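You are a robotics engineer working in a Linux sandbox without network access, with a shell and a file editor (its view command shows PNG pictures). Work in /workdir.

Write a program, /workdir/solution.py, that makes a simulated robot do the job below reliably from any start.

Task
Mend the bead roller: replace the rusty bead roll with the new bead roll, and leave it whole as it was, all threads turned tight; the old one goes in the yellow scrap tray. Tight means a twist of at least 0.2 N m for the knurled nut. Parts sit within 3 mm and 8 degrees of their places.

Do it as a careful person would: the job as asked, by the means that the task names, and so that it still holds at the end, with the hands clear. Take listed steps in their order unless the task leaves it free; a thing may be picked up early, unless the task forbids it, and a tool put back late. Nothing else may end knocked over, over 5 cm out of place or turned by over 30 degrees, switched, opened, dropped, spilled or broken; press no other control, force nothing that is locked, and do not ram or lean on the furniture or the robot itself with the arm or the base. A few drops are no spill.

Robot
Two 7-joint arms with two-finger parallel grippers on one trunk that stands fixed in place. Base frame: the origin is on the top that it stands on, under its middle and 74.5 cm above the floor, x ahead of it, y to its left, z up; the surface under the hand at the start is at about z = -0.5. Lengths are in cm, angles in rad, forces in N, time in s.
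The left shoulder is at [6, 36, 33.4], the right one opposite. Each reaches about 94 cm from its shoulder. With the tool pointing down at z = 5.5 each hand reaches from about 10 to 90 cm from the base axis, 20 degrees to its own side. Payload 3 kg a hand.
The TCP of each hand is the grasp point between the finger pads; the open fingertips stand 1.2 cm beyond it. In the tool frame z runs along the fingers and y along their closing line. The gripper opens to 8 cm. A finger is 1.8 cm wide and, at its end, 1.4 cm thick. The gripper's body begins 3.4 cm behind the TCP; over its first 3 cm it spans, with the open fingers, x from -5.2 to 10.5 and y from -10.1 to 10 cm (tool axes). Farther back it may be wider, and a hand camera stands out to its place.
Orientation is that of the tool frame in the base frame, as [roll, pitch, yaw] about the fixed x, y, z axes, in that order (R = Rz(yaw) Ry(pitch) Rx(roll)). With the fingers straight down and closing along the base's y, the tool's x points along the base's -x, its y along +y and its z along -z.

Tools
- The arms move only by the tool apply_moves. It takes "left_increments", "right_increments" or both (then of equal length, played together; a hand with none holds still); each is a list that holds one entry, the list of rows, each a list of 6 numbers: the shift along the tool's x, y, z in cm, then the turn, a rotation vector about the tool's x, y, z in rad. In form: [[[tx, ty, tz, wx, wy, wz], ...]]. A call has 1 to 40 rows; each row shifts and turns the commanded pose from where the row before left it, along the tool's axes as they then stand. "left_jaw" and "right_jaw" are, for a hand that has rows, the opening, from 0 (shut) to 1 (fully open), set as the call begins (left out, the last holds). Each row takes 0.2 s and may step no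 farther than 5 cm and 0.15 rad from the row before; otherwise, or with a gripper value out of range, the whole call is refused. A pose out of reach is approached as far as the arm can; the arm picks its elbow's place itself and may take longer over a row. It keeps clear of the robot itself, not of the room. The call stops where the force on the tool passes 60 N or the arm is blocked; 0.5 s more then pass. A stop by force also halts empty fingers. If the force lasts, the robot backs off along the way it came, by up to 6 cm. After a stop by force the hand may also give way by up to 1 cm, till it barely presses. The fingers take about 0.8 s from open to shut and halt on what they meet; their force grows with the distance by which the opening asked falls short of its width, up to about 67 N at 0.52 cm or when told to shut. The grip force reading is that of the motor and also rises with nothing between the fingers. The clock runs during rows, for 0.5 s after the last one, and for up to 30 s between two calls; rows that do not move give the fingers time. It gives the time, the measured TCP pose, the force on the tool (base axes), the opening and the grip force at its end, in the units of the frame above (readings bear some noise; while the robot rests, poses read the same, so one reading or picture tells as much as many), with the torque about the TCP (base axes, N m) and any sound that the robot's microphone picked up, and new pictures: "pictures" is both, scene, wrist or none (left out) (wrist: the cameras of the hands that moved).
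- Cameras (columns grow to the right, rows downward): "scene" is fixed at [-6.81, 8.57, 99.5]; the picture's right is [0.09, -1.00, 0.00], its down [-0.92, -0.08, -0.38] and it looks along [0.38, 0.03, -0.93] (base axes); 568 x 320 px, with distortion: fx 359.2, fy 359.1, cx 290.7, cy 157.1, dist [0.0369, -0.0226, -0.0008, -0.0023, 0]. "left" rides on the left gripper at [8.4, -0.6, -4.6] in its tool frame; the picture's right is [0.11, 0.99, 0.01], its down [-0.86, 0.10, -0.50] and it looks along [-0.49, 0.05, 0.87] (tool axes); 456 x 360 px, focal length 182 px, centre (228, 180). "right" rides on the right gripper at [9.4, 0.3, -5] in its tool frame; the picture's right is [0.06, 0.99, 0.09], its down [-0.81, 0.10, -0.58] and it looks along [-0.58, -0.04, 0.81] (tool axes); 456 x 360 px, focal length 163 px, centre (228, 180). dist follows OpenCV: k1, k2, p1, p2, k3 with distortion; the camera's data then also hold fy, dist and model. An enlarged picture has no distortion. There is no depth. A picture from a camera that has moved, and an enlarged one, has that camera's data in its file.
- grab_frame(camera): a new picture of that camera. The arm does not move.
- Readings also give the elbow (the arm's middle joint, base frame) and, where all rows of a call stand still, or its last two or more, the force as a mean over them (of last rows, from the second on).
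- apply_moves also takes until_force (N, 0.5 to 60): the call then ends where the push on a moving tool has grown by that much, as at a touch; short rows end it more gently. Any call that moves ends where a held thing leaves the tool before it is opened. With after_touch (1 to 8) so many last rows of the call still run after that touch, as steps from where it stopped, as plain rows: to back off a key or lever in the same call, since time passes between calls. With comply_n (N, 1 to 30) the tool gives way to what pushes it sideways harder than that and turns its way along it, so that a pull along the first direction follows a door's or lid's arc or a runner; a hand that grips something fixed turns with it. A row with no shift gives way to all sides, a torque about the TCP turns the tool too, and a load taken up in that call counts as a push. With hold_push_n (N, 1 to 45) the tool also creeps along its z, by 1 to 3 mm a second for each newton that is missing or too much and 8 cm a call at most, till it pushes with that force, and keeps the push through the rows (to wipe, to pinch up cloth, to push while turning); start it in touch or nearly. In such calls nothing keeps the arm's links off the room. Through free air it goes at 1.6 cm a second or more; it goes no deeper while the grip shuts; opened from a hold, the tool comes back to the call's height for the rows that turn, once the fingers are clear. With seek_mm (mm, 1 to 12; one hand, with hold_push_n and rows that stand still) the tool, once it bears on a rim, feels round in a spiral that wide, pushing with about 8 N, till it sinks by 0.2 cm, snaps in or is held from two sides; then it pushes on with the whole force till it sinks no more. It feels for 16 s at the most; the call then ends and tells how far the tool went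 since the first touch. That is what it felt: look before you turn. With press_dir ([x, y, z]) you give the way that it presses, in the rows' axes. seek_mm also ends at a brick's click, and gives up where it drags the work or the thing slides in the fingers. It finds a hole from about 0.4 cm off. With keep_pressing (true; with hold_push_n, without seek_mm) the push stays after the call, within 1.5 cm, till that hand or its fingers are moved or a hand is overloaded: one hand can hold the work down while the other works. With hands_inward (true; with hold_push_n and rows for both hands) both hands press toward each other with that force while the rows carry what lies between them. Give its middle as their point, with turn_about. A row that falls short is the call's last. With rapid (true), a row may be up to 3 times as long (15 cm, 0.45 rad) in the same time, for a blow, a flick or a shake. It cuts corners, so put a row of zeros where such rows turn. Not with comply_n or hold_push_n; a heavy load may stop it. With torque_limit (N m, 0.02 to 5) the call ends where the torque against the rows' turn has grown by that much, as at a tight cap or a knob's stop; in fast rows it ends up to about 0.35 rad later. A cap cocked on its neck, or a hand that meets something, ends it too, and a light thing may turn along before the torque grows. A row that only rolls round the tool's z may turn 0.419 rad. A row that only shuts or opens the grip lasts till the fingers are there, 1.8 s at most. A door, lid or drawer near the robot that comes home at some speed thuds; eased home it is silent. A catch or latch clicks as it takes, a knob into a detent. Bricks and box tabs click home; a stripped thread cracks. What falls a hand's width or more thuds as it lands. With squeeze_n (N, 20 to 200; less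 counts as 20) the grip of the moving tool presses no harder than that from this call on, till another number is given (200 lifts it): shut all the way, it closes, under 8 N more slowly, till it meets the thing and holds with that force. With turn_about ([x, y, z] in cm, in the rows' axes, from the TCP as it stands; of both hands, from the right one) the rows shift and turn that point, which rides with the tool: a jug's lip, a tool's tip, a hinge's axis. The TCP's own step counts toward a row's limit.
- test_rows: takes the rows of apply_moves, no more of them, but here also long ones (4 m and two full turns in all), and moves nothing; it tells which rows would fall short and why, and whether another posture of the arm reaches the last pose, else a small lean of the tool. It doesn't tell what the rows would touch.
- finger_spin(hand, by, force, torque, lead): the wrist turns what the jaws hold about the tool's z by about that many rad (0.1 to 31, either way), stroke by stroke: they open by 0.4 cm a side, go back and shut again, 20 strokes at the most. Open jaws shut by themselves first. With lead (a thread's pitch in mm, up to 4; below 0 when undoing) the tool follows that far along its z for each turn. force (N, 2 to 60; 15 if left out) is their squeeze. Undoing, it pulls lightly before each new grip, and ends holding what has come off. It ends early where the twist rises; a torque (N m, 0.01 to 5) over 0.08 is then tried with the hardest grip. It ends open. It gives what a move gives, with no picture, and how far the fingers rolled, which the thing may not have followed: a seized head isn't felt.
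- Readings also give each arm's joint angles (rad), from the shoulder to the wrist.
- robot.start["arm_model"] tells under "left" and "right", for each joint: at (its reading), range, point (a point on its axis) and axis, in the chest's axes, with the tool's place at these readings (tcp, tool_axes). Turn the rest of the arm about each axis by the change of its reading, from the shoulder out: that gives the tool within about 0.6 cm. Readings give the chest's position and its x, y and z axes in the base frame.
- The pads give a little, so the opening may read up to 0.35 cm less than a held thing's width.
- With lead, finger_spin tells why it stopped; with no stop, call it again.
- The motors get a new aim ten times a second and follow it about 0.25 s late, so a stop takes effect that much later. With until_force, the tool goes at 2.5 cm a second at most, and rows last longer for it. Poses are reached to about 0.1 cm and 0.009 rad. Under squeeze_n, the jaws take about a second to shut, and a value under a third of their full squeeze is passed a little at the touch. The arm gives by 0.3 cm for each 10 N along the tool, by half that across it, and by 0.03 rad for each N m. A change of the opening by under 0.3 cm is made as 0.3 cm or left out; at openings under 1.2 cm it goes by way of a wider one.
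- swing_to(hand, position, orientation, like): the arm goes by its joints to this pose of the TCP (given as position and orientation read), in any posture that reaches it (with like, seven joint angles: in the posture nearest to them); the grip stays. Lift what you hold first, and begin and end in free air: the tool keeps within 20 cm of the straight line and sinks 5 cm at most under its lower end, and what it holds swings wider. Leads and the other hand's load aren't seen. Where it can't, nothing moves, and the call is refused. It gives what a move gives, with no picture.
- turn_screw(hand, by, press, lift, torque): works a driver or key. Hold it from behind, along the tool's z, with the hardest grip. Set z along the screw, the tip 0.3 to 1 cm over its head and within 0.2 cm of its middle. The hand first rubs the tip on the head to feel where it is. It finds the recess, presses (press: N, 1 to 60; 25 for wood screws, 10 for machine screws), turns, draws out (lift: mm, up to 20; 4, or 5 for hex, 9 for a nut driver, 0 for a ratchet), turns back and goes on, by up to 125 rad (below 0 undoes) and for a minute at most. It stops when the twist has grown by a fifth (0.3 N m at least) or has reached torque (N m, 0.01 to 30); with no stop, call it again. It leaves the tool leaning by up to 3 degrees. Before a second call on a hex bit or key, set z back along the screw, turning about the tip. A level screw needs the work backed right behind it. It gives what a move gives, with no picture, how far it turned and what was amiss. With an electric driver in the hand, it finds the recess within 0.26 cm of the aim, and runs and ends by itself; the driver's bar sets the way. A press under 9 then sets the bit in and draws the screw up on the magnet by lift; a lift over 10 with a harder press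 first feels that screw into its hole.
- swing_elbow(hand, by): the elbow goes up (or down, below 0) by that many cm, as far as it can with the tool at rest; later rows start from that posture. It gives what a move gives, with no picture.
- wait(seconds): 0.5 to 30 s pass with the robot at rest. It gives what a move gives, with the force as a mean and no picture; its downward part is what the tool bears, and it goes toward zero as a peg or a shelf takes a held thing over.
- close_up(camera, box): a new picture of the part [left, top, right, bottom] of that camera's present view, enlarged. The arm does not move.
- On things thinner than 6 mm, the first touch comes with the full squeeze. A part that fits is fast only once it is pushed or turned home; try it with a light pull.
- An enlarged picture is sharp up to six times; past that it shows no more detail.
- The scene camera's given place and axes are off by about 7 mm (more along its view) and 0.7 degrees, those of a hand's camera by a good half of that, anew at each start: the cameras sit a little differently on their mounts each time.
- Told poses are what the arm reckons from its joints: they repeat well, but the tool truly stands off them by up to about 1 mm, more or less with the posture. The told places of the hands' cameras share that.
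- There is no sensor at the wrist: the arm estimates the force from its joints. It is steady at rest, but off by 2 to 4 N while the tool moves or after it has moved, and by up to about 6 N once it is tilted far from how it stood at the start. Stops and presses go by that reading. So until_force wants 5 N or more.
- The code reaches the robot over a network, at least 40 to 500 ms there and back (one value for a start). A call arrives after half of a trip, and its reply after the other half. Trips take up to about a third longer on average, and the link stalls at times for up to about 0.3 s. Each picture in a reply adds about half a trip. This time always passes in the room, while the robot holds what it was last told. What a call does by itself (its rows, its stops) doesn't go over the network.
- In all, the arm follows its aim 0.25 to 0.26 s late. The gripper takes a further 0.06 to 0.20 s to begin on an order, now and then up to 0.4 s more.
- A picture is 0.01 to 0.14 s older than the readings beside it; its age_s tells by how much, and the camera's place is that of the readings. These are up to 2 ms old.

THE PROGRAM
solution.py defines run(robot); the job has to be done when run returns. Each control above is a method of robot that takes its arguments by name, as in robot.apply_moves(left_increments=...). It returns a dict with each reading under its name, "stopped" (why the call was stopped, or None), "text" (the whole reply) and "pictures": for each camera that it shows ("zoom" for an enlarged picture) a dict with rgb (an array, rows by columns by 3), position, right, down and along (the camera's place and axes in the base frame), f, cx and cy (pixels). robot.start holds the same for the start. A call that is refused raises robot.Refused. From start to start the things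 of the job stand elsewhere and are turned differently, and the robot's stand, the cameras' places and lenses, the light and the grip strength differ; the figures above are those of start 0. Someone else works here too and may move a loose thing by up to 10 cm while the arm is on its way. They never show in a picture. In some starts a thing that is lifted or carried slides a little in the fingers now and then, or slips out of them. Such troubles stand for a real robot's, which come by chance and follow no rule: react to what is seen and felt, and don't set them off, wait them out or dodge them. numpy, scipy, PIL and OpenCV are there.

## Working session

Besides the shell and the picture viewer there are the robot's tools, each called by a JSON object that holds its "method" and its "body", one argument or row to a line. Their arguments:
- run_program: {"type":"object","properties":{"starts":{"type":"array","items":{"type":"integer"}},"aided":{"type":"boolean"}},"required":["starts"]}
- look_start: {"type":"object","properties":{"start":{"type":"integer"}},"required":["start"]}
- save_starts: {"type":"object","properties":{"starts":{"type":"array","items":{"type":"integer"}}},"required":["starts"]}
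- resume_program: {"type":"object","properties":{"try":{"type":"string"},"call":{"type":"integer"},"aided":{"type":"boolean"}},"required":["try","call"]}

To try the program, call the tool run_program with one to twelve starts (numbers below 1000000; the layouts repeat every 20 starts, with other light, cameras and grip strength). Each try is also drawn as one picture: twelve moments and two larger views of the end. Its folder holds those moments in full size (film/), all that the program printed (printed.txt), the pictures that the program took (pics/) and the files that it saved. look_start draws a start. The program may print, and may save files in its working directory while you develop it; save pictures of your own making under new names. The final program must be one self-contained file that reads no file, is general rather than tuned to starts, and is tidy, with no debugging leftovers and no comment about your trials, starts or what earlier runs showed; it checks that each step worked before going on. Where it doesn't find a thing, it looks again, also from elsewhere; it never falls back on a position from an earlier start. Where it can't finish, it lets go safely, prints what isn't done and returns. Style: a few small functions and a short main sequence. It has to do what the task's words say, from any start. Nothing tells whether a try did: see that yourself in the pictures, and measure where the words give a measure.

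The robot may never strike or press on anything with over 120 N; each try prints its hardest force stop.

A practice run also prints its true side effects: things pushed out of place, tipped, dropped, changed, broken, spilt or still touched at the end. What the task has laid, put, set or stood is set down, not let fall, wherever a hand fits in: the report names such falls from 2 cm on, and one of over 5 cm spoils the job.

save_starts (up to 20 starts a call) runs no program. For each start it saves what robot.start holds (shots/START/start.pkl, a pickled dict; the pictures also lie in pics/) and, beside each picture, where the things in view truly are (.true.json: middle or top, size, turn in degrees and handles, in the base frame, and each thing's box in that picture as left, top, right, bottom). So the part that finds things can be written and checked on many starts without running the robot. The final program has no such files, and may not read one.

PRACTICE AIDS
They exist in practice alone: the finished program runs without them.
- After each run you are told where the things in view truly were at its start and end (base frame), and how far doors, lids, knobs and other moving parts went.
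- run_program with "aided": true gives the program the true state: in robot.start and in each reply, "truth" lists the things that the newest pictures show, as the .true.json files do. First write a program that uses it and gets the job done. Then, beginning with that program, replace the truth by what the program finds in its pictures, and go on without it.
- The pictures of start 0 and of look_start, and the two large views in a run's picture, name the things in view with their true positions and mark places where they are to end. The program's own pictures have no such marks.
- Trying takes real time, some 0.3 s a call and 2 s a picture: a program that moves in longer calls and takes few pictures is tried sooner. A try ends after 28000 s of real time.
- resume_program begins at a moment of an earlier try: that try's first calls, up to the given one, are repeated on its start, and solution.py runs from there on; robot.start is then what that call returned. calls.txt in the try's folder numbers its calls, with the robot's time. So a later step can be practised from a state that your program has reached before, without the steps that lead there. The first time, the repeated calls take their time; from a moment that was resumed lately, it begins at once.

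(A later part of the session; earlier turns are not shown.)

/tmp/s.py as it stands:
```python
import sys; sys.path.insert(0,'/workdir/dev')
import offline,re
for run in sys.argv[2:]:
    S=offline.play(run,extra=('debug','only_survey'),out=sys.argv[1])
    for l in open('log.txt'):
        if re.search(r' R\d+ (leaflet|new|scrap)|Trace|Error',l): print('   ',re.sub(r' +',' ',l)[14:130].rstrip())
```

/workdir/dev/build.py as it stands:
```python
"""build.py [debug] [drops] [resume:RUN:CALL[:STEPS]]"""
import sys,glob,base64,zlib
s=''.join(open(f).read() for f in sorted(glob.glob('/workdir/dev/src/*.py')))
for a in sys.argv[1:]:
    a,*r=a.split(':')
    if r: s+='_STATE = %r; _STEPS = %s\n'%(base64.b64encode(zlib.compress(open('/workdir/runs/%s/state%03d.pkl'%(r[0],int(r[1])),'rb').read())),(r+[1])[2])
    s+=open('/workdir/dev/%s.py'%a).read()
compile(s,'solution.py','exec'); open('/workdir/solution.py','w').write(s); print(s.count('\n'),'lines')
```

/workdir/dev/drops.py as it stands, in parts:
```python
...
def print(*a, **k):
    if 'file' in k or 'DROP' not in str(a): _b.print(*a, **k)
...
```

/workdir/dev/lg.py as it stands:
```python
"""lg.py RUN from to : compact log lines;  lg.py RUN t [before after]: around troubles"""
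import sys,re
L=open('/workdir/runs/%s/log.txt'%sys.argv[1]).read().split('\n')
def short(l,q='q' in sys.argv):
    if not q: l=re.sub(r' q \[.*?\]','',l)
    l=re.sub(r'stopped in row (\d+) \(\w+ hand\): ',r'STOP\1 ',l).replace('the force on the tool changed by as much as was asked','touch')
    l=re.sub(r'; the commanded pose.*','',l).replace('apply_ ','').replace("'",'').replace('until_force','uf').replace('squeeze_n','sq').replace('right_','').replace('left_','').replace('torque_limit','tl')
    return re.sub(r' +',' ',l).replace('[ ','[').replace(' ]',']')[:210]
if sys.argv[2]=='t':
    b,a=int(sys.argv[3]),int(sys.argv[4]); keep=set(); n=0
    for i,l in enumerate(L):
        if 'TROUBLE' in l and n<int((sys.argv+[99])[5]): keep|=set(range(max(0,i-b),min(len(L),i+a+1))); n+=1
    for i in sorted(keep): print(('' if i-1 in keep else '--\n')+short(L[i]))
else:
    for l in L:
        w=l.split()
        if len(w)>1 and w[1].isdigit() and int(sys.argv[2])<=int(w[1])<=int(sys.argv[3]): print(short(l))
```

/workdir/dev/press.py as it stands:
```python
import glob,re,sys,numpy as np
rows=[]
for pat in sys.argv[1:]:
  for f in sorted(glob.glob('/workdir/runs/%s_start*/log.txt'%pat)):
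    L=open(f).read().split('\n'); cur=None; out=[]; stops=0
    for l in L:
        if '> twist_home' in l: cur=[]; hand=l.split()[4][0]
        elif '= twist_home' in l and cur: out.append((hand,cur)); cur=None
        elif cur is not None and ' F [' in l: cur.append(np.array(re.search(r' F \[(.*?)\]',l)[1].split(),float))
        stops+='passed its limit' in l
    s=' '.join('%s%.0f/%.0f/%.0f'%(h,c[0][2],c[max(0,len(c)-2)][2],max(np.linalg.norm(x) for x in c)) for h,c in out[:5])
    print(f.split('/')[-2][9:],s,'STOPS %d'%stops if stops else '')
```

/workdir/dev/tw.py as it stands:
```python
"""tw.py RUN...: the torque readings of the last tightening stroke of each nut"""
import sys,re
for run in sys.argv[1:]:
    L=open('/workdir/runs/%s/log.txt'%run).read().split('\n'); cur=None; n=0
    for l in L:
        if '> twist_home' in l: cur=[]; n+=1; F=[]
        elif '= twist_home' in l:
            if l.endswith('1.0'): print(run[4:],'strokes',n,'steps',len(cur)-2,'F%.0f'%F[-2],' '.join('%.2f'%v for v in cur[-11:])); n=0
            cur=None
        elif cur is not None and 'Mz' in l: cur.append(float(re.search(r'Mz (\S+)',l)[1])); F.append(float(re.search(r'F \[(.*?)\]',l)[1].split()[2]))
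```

{"method": "run_program", "body": {
  "starts": [141,142,143,144,145,146,147,148,149,151,152,156],
  "aided": true
}}

```text
start 141: the program ran to its end; ended at 858 s after 447 calls; force stops 0; side effects: none; picture: runs/052_start141/film.png
truly, at the start (base frame, cm): bead roller frame middle [22.5, 11.0, 5.3], turned -125.0 degrees; new bead roll middle [32.1, 36.6, 2.8], turned 157.0 degrees; bridge bar middle [22.5, 11.0, 9.6], turned -125.0 degrees; bearing keeper middle [25.4, 15.1, 8.0], turned -125.0 degrees; bearing keeper middle [19.7, 6.9, 8.0], turned -125.0 degrees; knurled nut middle [27.1, 17.6, 10.9], turned -169.0 degrees; knurled nut middle [18.0, 4.4, 10.9], turned -111.0 degrees; rusty bead roll middle [22.5, 11.0, 6.1], turned -125.0 degrees; yellow scrap tray top [22.3, -15.7, 0.2], turned -111.0 degrees; bead roller leaflet middle [51.7, 9.4, 13.1], turned -92.0 degrees; roll rest middle [32.9, 38.7, 1.6], turned -96.0 degrees; scrap tray middle [22.3, -15.7, 1.4], turned -111.0 degrees
truly, at the end (base frame, cm): bead roller frame middle [22.5, 11.2, 5.3], turned -125.0 degrees; new bead roll middle [22.5, 11.3, 6.1], turned -125.0 degrees; bridge bar middle [22.4, 11.2, 9.6], turned -125.0 degrees; bearing keeper middle [25.4, 15.3, 8.0], turned -125.0 degrees; bearing keeper middle [19.6, 7.2, 8.0], turned -125.0 degrees; knurled nut middle [27.1, 17.7, 10.7], turned 72.0 degrees; knurled nut middle [17.9, 4.6, 10.7], turned 126.0 degrees; rusty bead roll middle [22.4, -15.6, 2.1], turned -136.0 degrees; yellow scrap tray top [22.3, -15.7, 0.2], turned -111.0 degrees; roll rest middle [32.9, 38.7, 1.6], turned -96.0 degrees
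The bead roller is mended.
clock 858 calls 447 pics 167 real 1616 cpu 114

start 142: the program ran to its end; ended at 911 s after 551 calls; force stops 1, the hardest at 60 N; side effects: none; picture: runs/052_start142/film.png
truly, at the start (base frame, cm): bead roller frame middle [21.3, 1.1, 5.2], turned -82.0 degrees; new bead roll middle [23.5, 33.4, 2.8], turned -167.0 degrees; bridge bar middle [21.3, 1.1, 9.3], turned -82.0 degrees; knurled nut middle [20.2, 8.6, 10.5], turned 79.0 degrees; knurled nut middle [22.4, -6.5, 10.4], turned 39.0 degrees; rusty bead roll middle [21.3, 1.1, 6.0], turned -82.0 degrees; yellow scrap tray top [28.1, -27.1, 0.3], turned -112.0 degrees; bead roller leaflet middle [51.5, 12.4, 13.2], turned -85.0 degrees; scrap tray middle [28.1, -27.1, 1.4], turned -112.0 degrees
truly, at the end (base frame, cm): bead roller frame middle [21.3, 1.0, 5.2], turned -82.0 degrees; new bead roll middle [21.3, 1.0, 5.9], turned 98.0 degrees; bridge bar middle [21.3, 1.1, 9.3], turned -82.0 degrees; bearing keeper middle [20.7, 5.7, 7.7], turned -82.0 degrees; bearing keeper middle [21.9, -3.7, 7.7], turned -82.0 degrees; knurled nut middle [20.3, 8.6, 10.4], turned -159.0 degrees; knurled nut middle [22.3, -6.5, 10.4], turned -4.0 degrees; rusty bead roll middle [30.5, -25.1, 2.1], turned -91.0 degrees; yellow scrap tray top [28.1, -27.1, 0.3], turned -112.0 degrees; shop rag middle [42.6, 83.1, 17.0], its own corners [[37.1, 89.2, 16.2], [43.9, 90.9, 16.3], [54.8, 82.7, 18.8], [39.5, 70.7, 16.4]], 53% lying open; roll rest middle [22.7, 34.3, 1.7], turned -81.0 degrees; orange t-shirt middle [9.1, 71.2, 4.1], its own corners (two of the hem, then the upper outer ends) [[-1.8, 70.3, 0.7], [10.7, 72.6, 0.1], [0.4, 60.1, 1.0], [0.8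, 77.3, 0.1]], the middle of its top edge [21.1, 70.3, 0.5], 13% lying open; scrap tray middle [28.1, -27.1, 1.4], turned -112.0 degrees
Trying again: the bridge bar was not where it had been.
The bead roller is mended.
clock 911 calls 551 pics 224 real 1846 cpu 112

start 143: the program ran to its end; ended at 1117 s after 523 calls; force stops 0; side effects: none; picture: runs/052_start143/film.png
truly, at the start (base frame, cm): bead roller frame middle [28.9, 21.4, 4.7], turned -115.0 degrees; new bead roll middle [28.5, 47.1, 2.2], turned 152.0 degrees; bridge bar middle [28.9, 21.4, 8.9], turned -115.0 degrees; bearing keeper middle [30.9, 25.8, 7.3], turned -115.0 degrees; bearing keeper middle [26.8, 16.9, 7.3], turned -115.0 degrees; knurled nut middle [32.2, 28.5, 10.0], turned -115.0 degrees; knurled nut middle [25.6, 14.3, 10.0], turned -115.0 degrees; rusty bead roll middle [28.9, 21.4, 5.4], turned -115.0 degrees; bead roller leaflet middle [56.7, 19.9, 12.5], turned -92.0 degrees; roll rest middle [27.7, 45.9, 1.0], turned -93.0 degrees
truly, at the end (base frame, cm): bead roller frame middle [28.9, 21.4, 4.7], turned -115.0 degrees; new bead roll middle [28.9, 21.4, 5.4], turned 65.0 degrees; bridge bar middle [29.0, 21.4, 8.9], turned -115.0 degrees; bearing keeper middle [31.0, 25.8, 7.3], turned -115.0 degrees; bearing keeper middle [26.8, 16.9, 7.3], turned -115.0 degrees; knurled nut middle [32.2, 28.4, 10.0], turned 145.0 degrees; knurled nut middle [25.6, 14.3, 10.0], turned 133.0 degrees; rusty bead roll middle [33.2, -11.2, 1.5], turned -136.0 degrees; yellow scrap tray top [33.1, -11.4, -0.3], turned -88.0 degrees; roll rest middle [27.7, 45.9, 1.0], turned -93.0 degrees
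The bead roller is mended.
clock 1117 calls 523 pics 194 real 2057 cpu 109

start 144: the program ran to its end; ended at 938 s after 547 calls; force stops 0; side effects: none; picture: runs/052_start144/film.png
truly, at the start (base frame, cm): bead roller frame middle [27.5, 10.3, 5.3], turned -90.0 degrees; new bead roll middle [28.1, 37.6, 2.9], turned -138.0 degrees; bridge bar middle [27.5, 10.3, 9.5], turned -90.0 degrees; knurled nut middle [27.5, 18.1, 10.8], turned -39.0 degrees; knurled nut middle [27.6, 2.6, 10.7], turned 41.0 degrees; rusty bead roll middle [27.5, 10.3, 6.1], turned -90.0 degrees; yellow scrap tray top [27.6, -16.2, 0.3], turned -70.0 degrees; bead roller leaflet middle [52.9, 17.2, 13.2], turned -91.0 degrees; roll rest middle [30.5, 38.2, 1.7], turned -109.0 degrees
truly, at the end (base frame, cm): bead roller frame middle [27.4, 10.2, 5.3], turned -90.0 degrees; new bead roll middle [27.4, 10.2, 6.1], turned 90.0 degrees; bridge bar middle [27.4, 10.3, 9.5], turned -90.0 degrees; bearing keeper middle [27.3, 15.1, 7.9], turned -90.0 degrees; bearing keeper middle [27.4, 5.4, 7.9], turned -89.0 degrees; knurled nut middle [27.3, 18.0, 10.6], turned 69.0 degrees; knurled nut middle [27.4, 2.5, 10.6], turned -154.0 degrees; rusty bead roll middle [27.8, -15.4, 2.1], turned -92.0 degrees; yellow scrap tray top [27.6, -16.2, 0.3], turned -70.0 degrees; roll rest middle [30.5, 38.2, 1.7], turned -109.0 degrees
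The bead roller is mended.
clock 938 calls 547 pics 218 real 1789 cpu 103

start 145: the program ran to its end; ended at 760 s after 532 calls; force stops 0; side effects: none; picture: runs/052_start145/film.png
truly, at the start (base frame, cm): bead roller frame middle [23.1, 11.1, 4.9], turned -70.0 degrees; new bead roll middle [32.5, 39.7, 2.6], turned -172.0 degrees; bridge bar middle [23.1, 11.1, 9.0], turned -70.0 degrees; bearing keeper middle [21.5, 15.5, 7.4], turned -70.0 degrees; bearing keeper middle [24.8, 6.7, 7.4], turned -70.0 degrees; knurled nut middle [20.5, 18.1, 10.2], turned 173.0 degrees; knurled nut middle [25.7, 4.1, 10.1], turned 88.0 degrees; rusty bead roll middle [23.1, 11.1, 5.6], turned -70.0 degrees; yellow scrap tray top [33.5, -14.1, 0.1], turned -93.0 degrees; bead roller leaflet middle [61.7, 14.3, 13.0], turned -94.0 degrees; roll rest middle [34.4, 39.9, 1.4], turned -66.0 degrees; scrap tray middle [33.5, -14.1, 1.3], turned -93.0 degrees
truly, at the end (base frame, cm): bead roller frame middle [23.4, 10.9, 4.9], turned -70.0 degrees; new bead roll middle [23.4, 11.0, 5.6], turned 110.0 degrees; bridge bar middle [23.4, 11.0, 8.9], turned -70.0 degrees; bearing keeper middle [21.9, 15.3, 7.4], turned -70.0 degrees; bearing keeper middle [25.1, 6.6, 7.4], turned -70.0 degrees; knurled nut middle [20.8, 18.0, 10.0], turned -171.0 degrees; knurled nut middle [26.0, 3.9, 10.0], turned 82.0 degrees; rusty bead roll middle [33.4, -13.2, 1.8], turned -90.0 degrees; yellow scrap tray top [33.5, -14.1, 0.1], turned -93.0 degrees; roll rest middle [34.4, 39.9, 1.4], turned -66.0 degrees; orange t-shirt middle [26.5, 84.5, 3.8], its own corners (two of the hem, then the upper outer ends) [[15.5, 84.7, 0.5], [28.2, 85.7, -0.1], [16.7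, 74.3, 0.8], [18.9, 91.5, -0.2]], the middle of its top edge [38.3, 82.3, 0.3], 13% lying open
The bead roller is mended.
clock 760 calls 532 pics 222 real 1491 cpu 79

start 146: the program ran to its end; ended at 751 s after 476 calls; force stops 0; side effects: none; picture: runs/052_start146/film.png
truly, at the start (base frame, cm): bead roller frame middle [35.9, 1.4, 4.8], turned -98.0 degrees; new bead roll middle [35.0, 27.8, 2.4], turned 17.0 degrees; bridge bar middle [35.9, 1.4, 9.0], turned -98.0 degrees; bearing keeper middle [36.5, 6.2, 7.4], turned -98.0 degrees; bearing keeper middle [35.3, -3.4, 7.4], turned -98.0 degrees; knurled nut middle [36.9, 9.1, 10.0], turned -98.0 degrees; knurled nut middle [34.9, -6.2, 10.0], turned -98.0 degrees; rusty bead roll middle [35.9, 1.4, 5.6], turned -98.0 degrees; yellow scrap tray top [32.0, -24.5, -0.1], turned -106.0 degrees; bead roller leaflet middle [57.6, 1.4, 12.7], turned -95.0 degrees; roll rest middle [35.5, 26.8, 1.2], turned -118.0 degrees; scrap tray middle [32.0, -24.5, 1.0], turned -106.0 degrees
truly, at the end (base frame, cm): bead roller frame middle [35.8, 1.3, 4.8], turned -98.0 degrees; new bead roll middle [35.8, 1.4, 5.5], turned 82.0 degrees; bridge bar middle [35.9, 1.4, 9.0], turned -98.0 degrees; bearing keeper middle [36.5, 6.1, 7.4], turned -98.0 degrees; bearing keeper middle [35.2, -3.4, 7.4], turned -98.0 degrees; knurled nut middle [36.9, 9.0, 10.0], turned 122.0 degrees; knurled nut middle [34.8, -6.3, 10.0], turned 135.0 degrees; rusty bead roll middle [31.2, -21.9, 1.7], turned -106.0 degrees; yellow scrap tray top [32.0, -24.5, -0.1], turned -106.0 degrees; orange t-shirt middle [29.3, 71.3, 3.6], its own corners (two of the hem, then the upper outer ends) [[18.4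, 72.4, 0.2], [31.1, 72.3, -0.4], [18.6, 61.9, 0.6], [22.2, 78.8, -0.4]], the middle of its top edge [40.8, 68.1, 0.0], 13% lying open; shop rag middle [64.3, 76.6, 16.6], its own corners [[60.1, 83.7, 15.7], [67.2, 84.0, 15.8], [76.3, 73.9, 18.3], [59.0, 65.0, 15.9]], 53% lying open
The bead roller is mended.
clock 751 calls 476 pics 193 real 1474 cpu 73

start 147: the program ran to its end; ended at 974 s after 541 calls; force stops 0; side effects: none; picture: runs/052_start147/film.png
truly, at the start (base frame, cm): bead roller frame middle [26.4, 15.1, 5.2], turned -75.0 degrees; new bead roll middle [25.9, 40.6, 2.8], turned -161.0 degrees; bridge bar middle [26.4, 15.1, 9.3], turned -75.0 degrees; knurled nut middle [24.4, 22.4, 10.4], turned 170.0 degrees; knurled nut middle [28.3, 7.8, 10.5], turned 177.0 degrees; rusty bead roll middle [26.4, 15.1, 5.9], turned -75.0 degrees; yellow scrap tray top [22.4, -16.0, 0.3], turned -74.0 degrees; bead roller leaflet middle [49.1, 11.8, 13.2], turned -96.0 degrees; roll rest middle [25.3, 42.3, 1.6], turned -89.0 degrees; shop rag middle [55.3, 86.2, 17.0], its own corners [[51.1, 93.3, 16.1], [58.2, 93.7, 16.2], [67.3, 83.5, 18.8], [49.9, 74.7, 16.4]], 53% lying open
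truly, at the end (base frame, cm): bead roller frame middle [26.4, 15.0, 5.2], turned -75.0 degrees; new bead roll middle [26.4, 14.9, 5.9], turned 105.0 degrees; bridge bar middle [26.4, 15.0, 9.3], turned -75.0 degrees; bearing keeper middle [25.2, 19.5, 7.7], turned -75.0 degrees; bearing keeper middle [27.6, 10.4, 7.7], turned -75.0 degrees; knurled nut middle [24.4, 22.3, 10.3], turned 108.0 degrees; knurled nut middle [28.3, 7.7, 10.3], turned -102.0 degrees; rusty bead roll middle [22.8, -16.1, 2.0], turned -91.0 degrees; yellow scrap tray top [22.4, -16.0, 0.3], turned -74.0 degrees; roll rest middle [25.3, 42.3, 1.6], turned -89.0 degrees; shop rag middle [55.3, 86.2, 17.0], its own corners [[51.1, 93.3, 16.1], [58.2, 93.7, 16.2], [67.3, 83.5, 18.8], [49.9, 74.7, 16.4]], 53% lying open; orange t-shirt middle [20.2, 81.1, 4.0], its own corners (two of the hem, then the upper outer ends) [[9.3, 82.3, 0.7], [22.0, 82.1, 0.0], [9.5, 71.8, 1.0], [13.2, 88.7, 0.0]], the middle of its top edge [31.8, 77.8, 0.4], 13% lying open
The bead roller is mended.
clock 974 calls 541 pics 214 real 1873 cpu 131

start 148: the program ran to its end; ended at 1036 s after 546 calls; force stops 0; side effects: none; picture: runs/052_start148/film.png
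truly, at the start (base frame, cm): bead roller frame middle [23.2, 11.6, 5.0], turned -159.0 degrees; new bead roll middle [25.7, 43.4, 2.6], turned -156.0 degrees; bridge bar middle [23.2, 11.6, 9.2], turned -159.0 degrees; knurled nut middle [30.4, 14.4, 10.5], turned -30.0 degrees; knurled nut middle [15.9, 8.8, 10.5], turned 3.0 degrees; yellow scrap tray top [31.7, -12.9, 0.1], turned -89.0 degrees; bead roller leaflet middle [52.9, 8.7, 13.0], turned -85.0 degrees; roll rest middle [22.9, 44.3, 1.4], turned -84.0 degrees
truly, at the end (base frame, cm): bead roller frame middle [23.5, 11.1, 5.0], turned -163.0 degrees; new bead roll middle [23.4, 11.1, 5.8], turned 17.0 degrees; bridge bar middle [23.4, 11.1, 9.2], turned -163.0 degrees; bearing keeper middle [28.1, 12.5, 7.6], turned -163.0 degrees; knurled nut middle [30.9, 13.4, 10.3], turned 38.0 degrees; knurled nut middle [16.0, 8.8, 10.3], turned 130.0 degrees; rusty bead roll middle [31.7, -12.8, 1.8], turned 150.0 degrees; yellow scrap tray top [31.7, -12.9, 0.1], turned -89.0 degrees; roll rest middle [22.9, 44.3, 1.4], turned -84.0 degrees; shop rag middle [42.7, 93.1, 16.8], its own corners [[37.1, 99.2, 15.9], [44.0, 101.0, 16.0], [55.0, 93.0, 18.6], [39.9, 80.7, 16.1]], 53% lying open
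Trying again: the new roll slipped out of the fingers.
The bead roller is mended.
clock 1036 calls 546 pics 222 real 1821 cpu 166

start 149: the program ran to its end; ended at 813 s after 475 calls; force stops 0; side effects: none; picture: runs/052_start149/film.png
truly, at the start (base frame, cm): bead roller frame middle [37.5, 18.6, 5.2], turned -76.0 degrees; new bead roll middle [32.0, 41.4, 2.7], turned 21.0 degrees; bridge bar middle [37.5, 18.6, 9.5], turned -76.0 degrees; bearing keeper middle [36.3, 23.4, 7.8], turned -76.0 degrees; bearing keeper middle [38.8, 13.8, 7.8], turned -76.0 degrees; knurled nut middle [35.6, 26.3, 10.6], turned -76.0 degrees; knurled nut middle [39.5, 10.9, 10.6], turned 177.0 degrees; rusty bead roll middle [37.5, 18.6, 5.9], turned -76.0 degrees; yellow scrap tray top [29.2, -20.1, 0.1], turned -90.0 degrees; bead roller leaflet middle [59.2, 10.1, 13.0], turned -91.0 degrees; roll rest middle [32.0, 41.4, 1.5], turned -123.0 degrees
truly, at the end (base frame, cm): bead roller frame middle [37.5, 18.6, 5.2], turned -76.0 degrees; new bead roll middle [37.5, 18.6, 5.9], turned -76.0 degrees; bridge bar middle [37.5, 18.6, 9.5], turned -76.0 degrees; bearing keeper middle [36.3, 23.4, 7.8], turned -76.0 degrees; bearing keeper middle [38.6, 13.7, 7.8], turned -76.0 degrees; knurled nut middle [35.6, 26.3, 10.6], turned 57.0 degrees; knurled nut middle [39.4, 10.9, 10.6], turned 67.0 degrees; rusty bead roll middle [31.6, -19.0, 1.9], turned -102.0 degrees; yellow scrap tray top [29.2, -20.1, 0.1], turned -90.0 degrees; roll rest middle [32.0, 41.4, 1.5], turned -123.0 degrees
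The bead roller is mended.
clock 813 calls 475 pics 185 real 1599 cpu 89

start 151: the program ran to its end; ended at 826 s after 527 calls; force stops 0; side effects: none; picture: runs/052_start151/film.png
truly, at the start (base frame, cm): bead roller frame middle [19.0, 18.1, 4.9], turned -96.0 degrees; new bead roll middle [27.3, 42.0, 2.5], turned -164.0 degrees; bridge bar middle [19.0, 18.1, 9.0], turned -96.0 degrees; knurled nut middle [19.8, 25.7, 10.0], turned -96.0 degrees; knurled nut middle [18.2, 10.5, 10.2], turned -82.0 degrees; rusty bead roll middle [19.0, 18.1, 5.6], turned -96.0 degrees; yellow scrap tray top [27.2, -17.2, 0.0], turned -97.0 degrees; bead roller leaflet middle [58.0, 9.8, 12.9], turned -93.0 degrees; roll rest middle [29.0, 41.6, 1.3], turned -129.0 degrees
truly, at the end (base frame, cm): bead roller frame middle [19.0, 18.2, 4.9], turned -96.0 degrees; new bead roll middle [19.1, 18.2, 5.6], turned 84.0 degrees; bridge bar middle [19.1, 18.2, 9.0], turned -96.0 degrees; bearing keeper middle [19.6, 22.9, 7.4], turned -97.0 degrees; bearing keeper middle [18.5, 13.4, 7.4], turned -97.0 degrees; knurled nut middle [19.9, 25.8, 10.0], turned 39.0 degrees; knurled nut middle [18.2, 10.6, 10.0], turned 173.0 degrees; rusty bead roll middle [29.1, -15.4, 1.8], turned -105.0 degrees; yellow scrap tray top [27.2, -17.2, 0.0], turned -97.0 degrees; roll rest middle [29.0, 41.6, 1.3], turned -129.0 degrees
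The bead roller is mended.
clock 826 calls 527 pics 211 real 1720 cpu 111

start 152: the program ran to its end; ended at 835 s after 520 calls; force stops 0; side effects: none; picture: runs/052_start152/film.png
truly, at the start (base frame, cm): bead roller frame middle [35.7, -2.0, 5.1], turned -86.0 degrees; new bead roll middle [35.4, 38.4, 2.8], turned -59.0 degrees; bridge bar middle [35.7, -2.0, 9.1], turned -86.0 degrees; bearing keeper middle [35.4, 2.6, 7.6], turned -86.0 degrees; knurled nut middle [35.2, 5.4, 10.1], turned -86.0 degrees; knurled nut middle [36.2, -9.4, 10.3], turned -56.0 degrees; rusty bead roll middle [35.7, -2.0, 5.8], turned -86.0 degrees; yellow scrap tray top [33.2, -23.9, 0.4], turned -84.0 degrees; bead roller leaflet middle [61.6, -0.9, 13.2], turned -94.0 degrees; scrap tray middle [33.2, -23.9, 1.5], turned -84.0 degrees
truly, at the end (base frame, cm): bead roller frame middle [35.7, -1.9, 5.1], turned -87.0 degrees; new bead roll middle [35.7, -2.0, 5.8], turned -87.0 degrees; bridge bar middle [35.6, -1.9, 9.1], turned -87.0 degrees; bearing keeper middle [35.4, 2.7, 7.6], turned -87.0 degrees; knurled nut middle [35.3, 5.5, 10.1], turned 114.0 degrees; knurled nut middle [36.0, -9.3, 10.1], turned 79.0 degrees; rusty bead roll middle [32.4, -25.2, 2.1], turned -43.0 degrees; yellow scrap tray top [33.2, -23.9, 0.4], turned -84.0 degrees; roll rest middle [37.2, 37.5, 1.6], turned -95.0 degrees
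Trying again: the new roll was not where it had been.
The bead roller is mended.
clock 835 calls 520 pics 216 real 1634 cpu 110

start 156: the program ran to its end; ended at 1890 s after 842 calls; force stops 0; side effects: none; picture: runs/052_start156/film.png
truly, at the start (base frame, cm): bead roller frame middle [21.6, 15.5, 4.5], turned -5.0 degrees; new bead roll middle [25.3, 33.3, 2.1], turned -179.0 degrees; bridge bar middle [21.6, 15.5, 8.6], turned -5.0 degrees; knurled nut middle [14.0, 16.1, 9.9], turned 72.0 degrees; knurled nut middle [29.1, 14.8, 9.8], turned -145.0 degrees; rusty bead roll middle [21.6, 15.5, 5.2], turned -5.0 degrees; yellow scrap tray top [23.0, -18.1, -0.4], turned -82.0 degrees; bead roller leaflet middle [50.7, 3.1, 12.5], turned -98.0 degrees; shop rag middle [54.8, 85.1, 16.3], its own corners [[50.4, 92.1, 15.5], [57.4, 92.6, 15.6], [66.9, 82.8, 18.1], [49.8, 73.4, 15.7]], 53% lying open; roll rest middle [26.1, 35.3, 1.0], turned -90.0 degrees
truly, at the end (base frame, cm): bead roller frame middle [21.7, 15.5, 4.5], turned -5.0 degrees; new bead roll middle [21.7, 15.5, 5.2], turned -5.0 degrees; bridge bar middle [21.7, 15.5, 8.6], turned -5.0 degrees; bearing keeper middle [17.0, 15.9, 7.0], turned -5.0 degrees; bearing keeper middle [26.3, 15.1, 7.0], turned -5.0 degrees; knurled nut middle [14.1, 16.1, 9.6], turned 162.0 degrees; knurled nut middle [29.2, 14.8, 9.6], turned 137.0 degrees; rusty bead roll middle [23.5, -17.9, 1.4], turned 45.0 degrees; yellow scrap tray top [23.0, -18.1, -0.4], turned -82.0 degrees; shop rag middle [54.8, 85.1, 16.3], its own corners [[50.4, 92.1, 15.5], [57.4, 92.6, 15.6], [66.9, 82.8, 18.1], [49.8, 73.4, 15.7]], 53% lying open; roll rest middle [26.1, 35.3, 1.0], turned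 -90.0 degrees
Trying again: the keeper slipped out of the fingers.
Trying again: the knurled nut was not where it had been.
Trying again: the knurled nut slipped out of the fingers.
Trying again: the knurled nut slipped out of the fingers.
Trying again: the right arm has not got all the way.
Trying again: the right arm has not got all the way.
The bead roller is mended.
clock 1889 calls 842 pics 360 real 3200 cpu 368
```

```bash
cd /workdir && python3 dev/build.py; python3 dev/press.py 052; python3 dev/tw.py $(cd runs; ls -d 052_start*) | awk '{print $1,$3,$5,$6,$7,$(NF-3),$(NF-2),$(NF-1)}' | paste - -
```

```text
1617 lines
141 r22/31/38 r16/23/28 
142 r19/31/34 r21/20/27 r24/27/39 r23/20/29 r23/34/40 STOPS 1
143 r20/24/32 r20/21/24 r15/22/33 r13/20/25 
144 r16/35/38 r20/33/38 r17/29/32 r17/22/32 
145 r22/26/36 r18/25/32 r18/23/30 r16/24/31 r18/24/31 
146 r23/27/34 r19/30/34 r20/27/34 
147 l26/25/39 l33/16/35 r17/24/26 r18/22/29 
148 r20/32/34 r18/30/35 r18/31/32 r16/29/33 
149 r16/22/32 r17/21/29 r20/23/34 r19/24/32 
151 r23/27/37 r20/23/27 r14/21/25 r16/16/24 
152 r18/24/38 r24/22/35 r21/28/34 r18/24/32 
156 l22/32/36 l22/35/45 l23/32/33 l23/37/41 l22/29/29 
start141 1 19 F31 0.00 0.03 0.26 0.41	start141 1 11 F23 -0.09 0.15 0.50 0.84
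start142 2 10 F20 0.34 0.25 0.63 0.60	start142 3 2 F34 0.21 0.21 0.22 0.50
start143 2 3 F21 0.12 0.37 0.69 0.85	start143 2 11 F20 0.23 0.12 0.44 0.62
start144 2 14 F33 -0.07 -0.03 0.21 0.34	start144 2 14 F22 -0.10 0.01 0.01 0.42
start145 2 12 F25 -0.16 0.16 0.29 0.51	start145 3 10 F24 -0.05 0.16 0.33 0.51
start146 1 19 F27 -0.06 0.17 0.37 0.68	start146 2 18 F27 0.12 0.14 0.44 0.85
start147 2 17 F16 0.06 0.18 0.40 0.61	start147 2 11 F22 0.06 0.06 0.28 0.46
start148 2 18 F30 -0.03 0.03 0.50 0.85	start148 2 9 F29 0.16 0.01 0.31 0.55
start149 2 6 F21 -0.07 0.10 0.35 0.54	start149 2 4 F24 0.04 0.00 0.28 0.44
start151 2 8 F23 0.08 0.14 0.37 0.56	start151 2 17 F16 -0.07 0.06 0.12 0.46
start152 2 12 F22 -0.14 -0.07 0.25 0.41	start152 2 11 F24 -0.09 0.10 0.28 0.58
start156 3 3 F32 -0.07 0.00 0.31 0.56	start156 2 6 F29 -0.04 0.27 0.44 0.78
```

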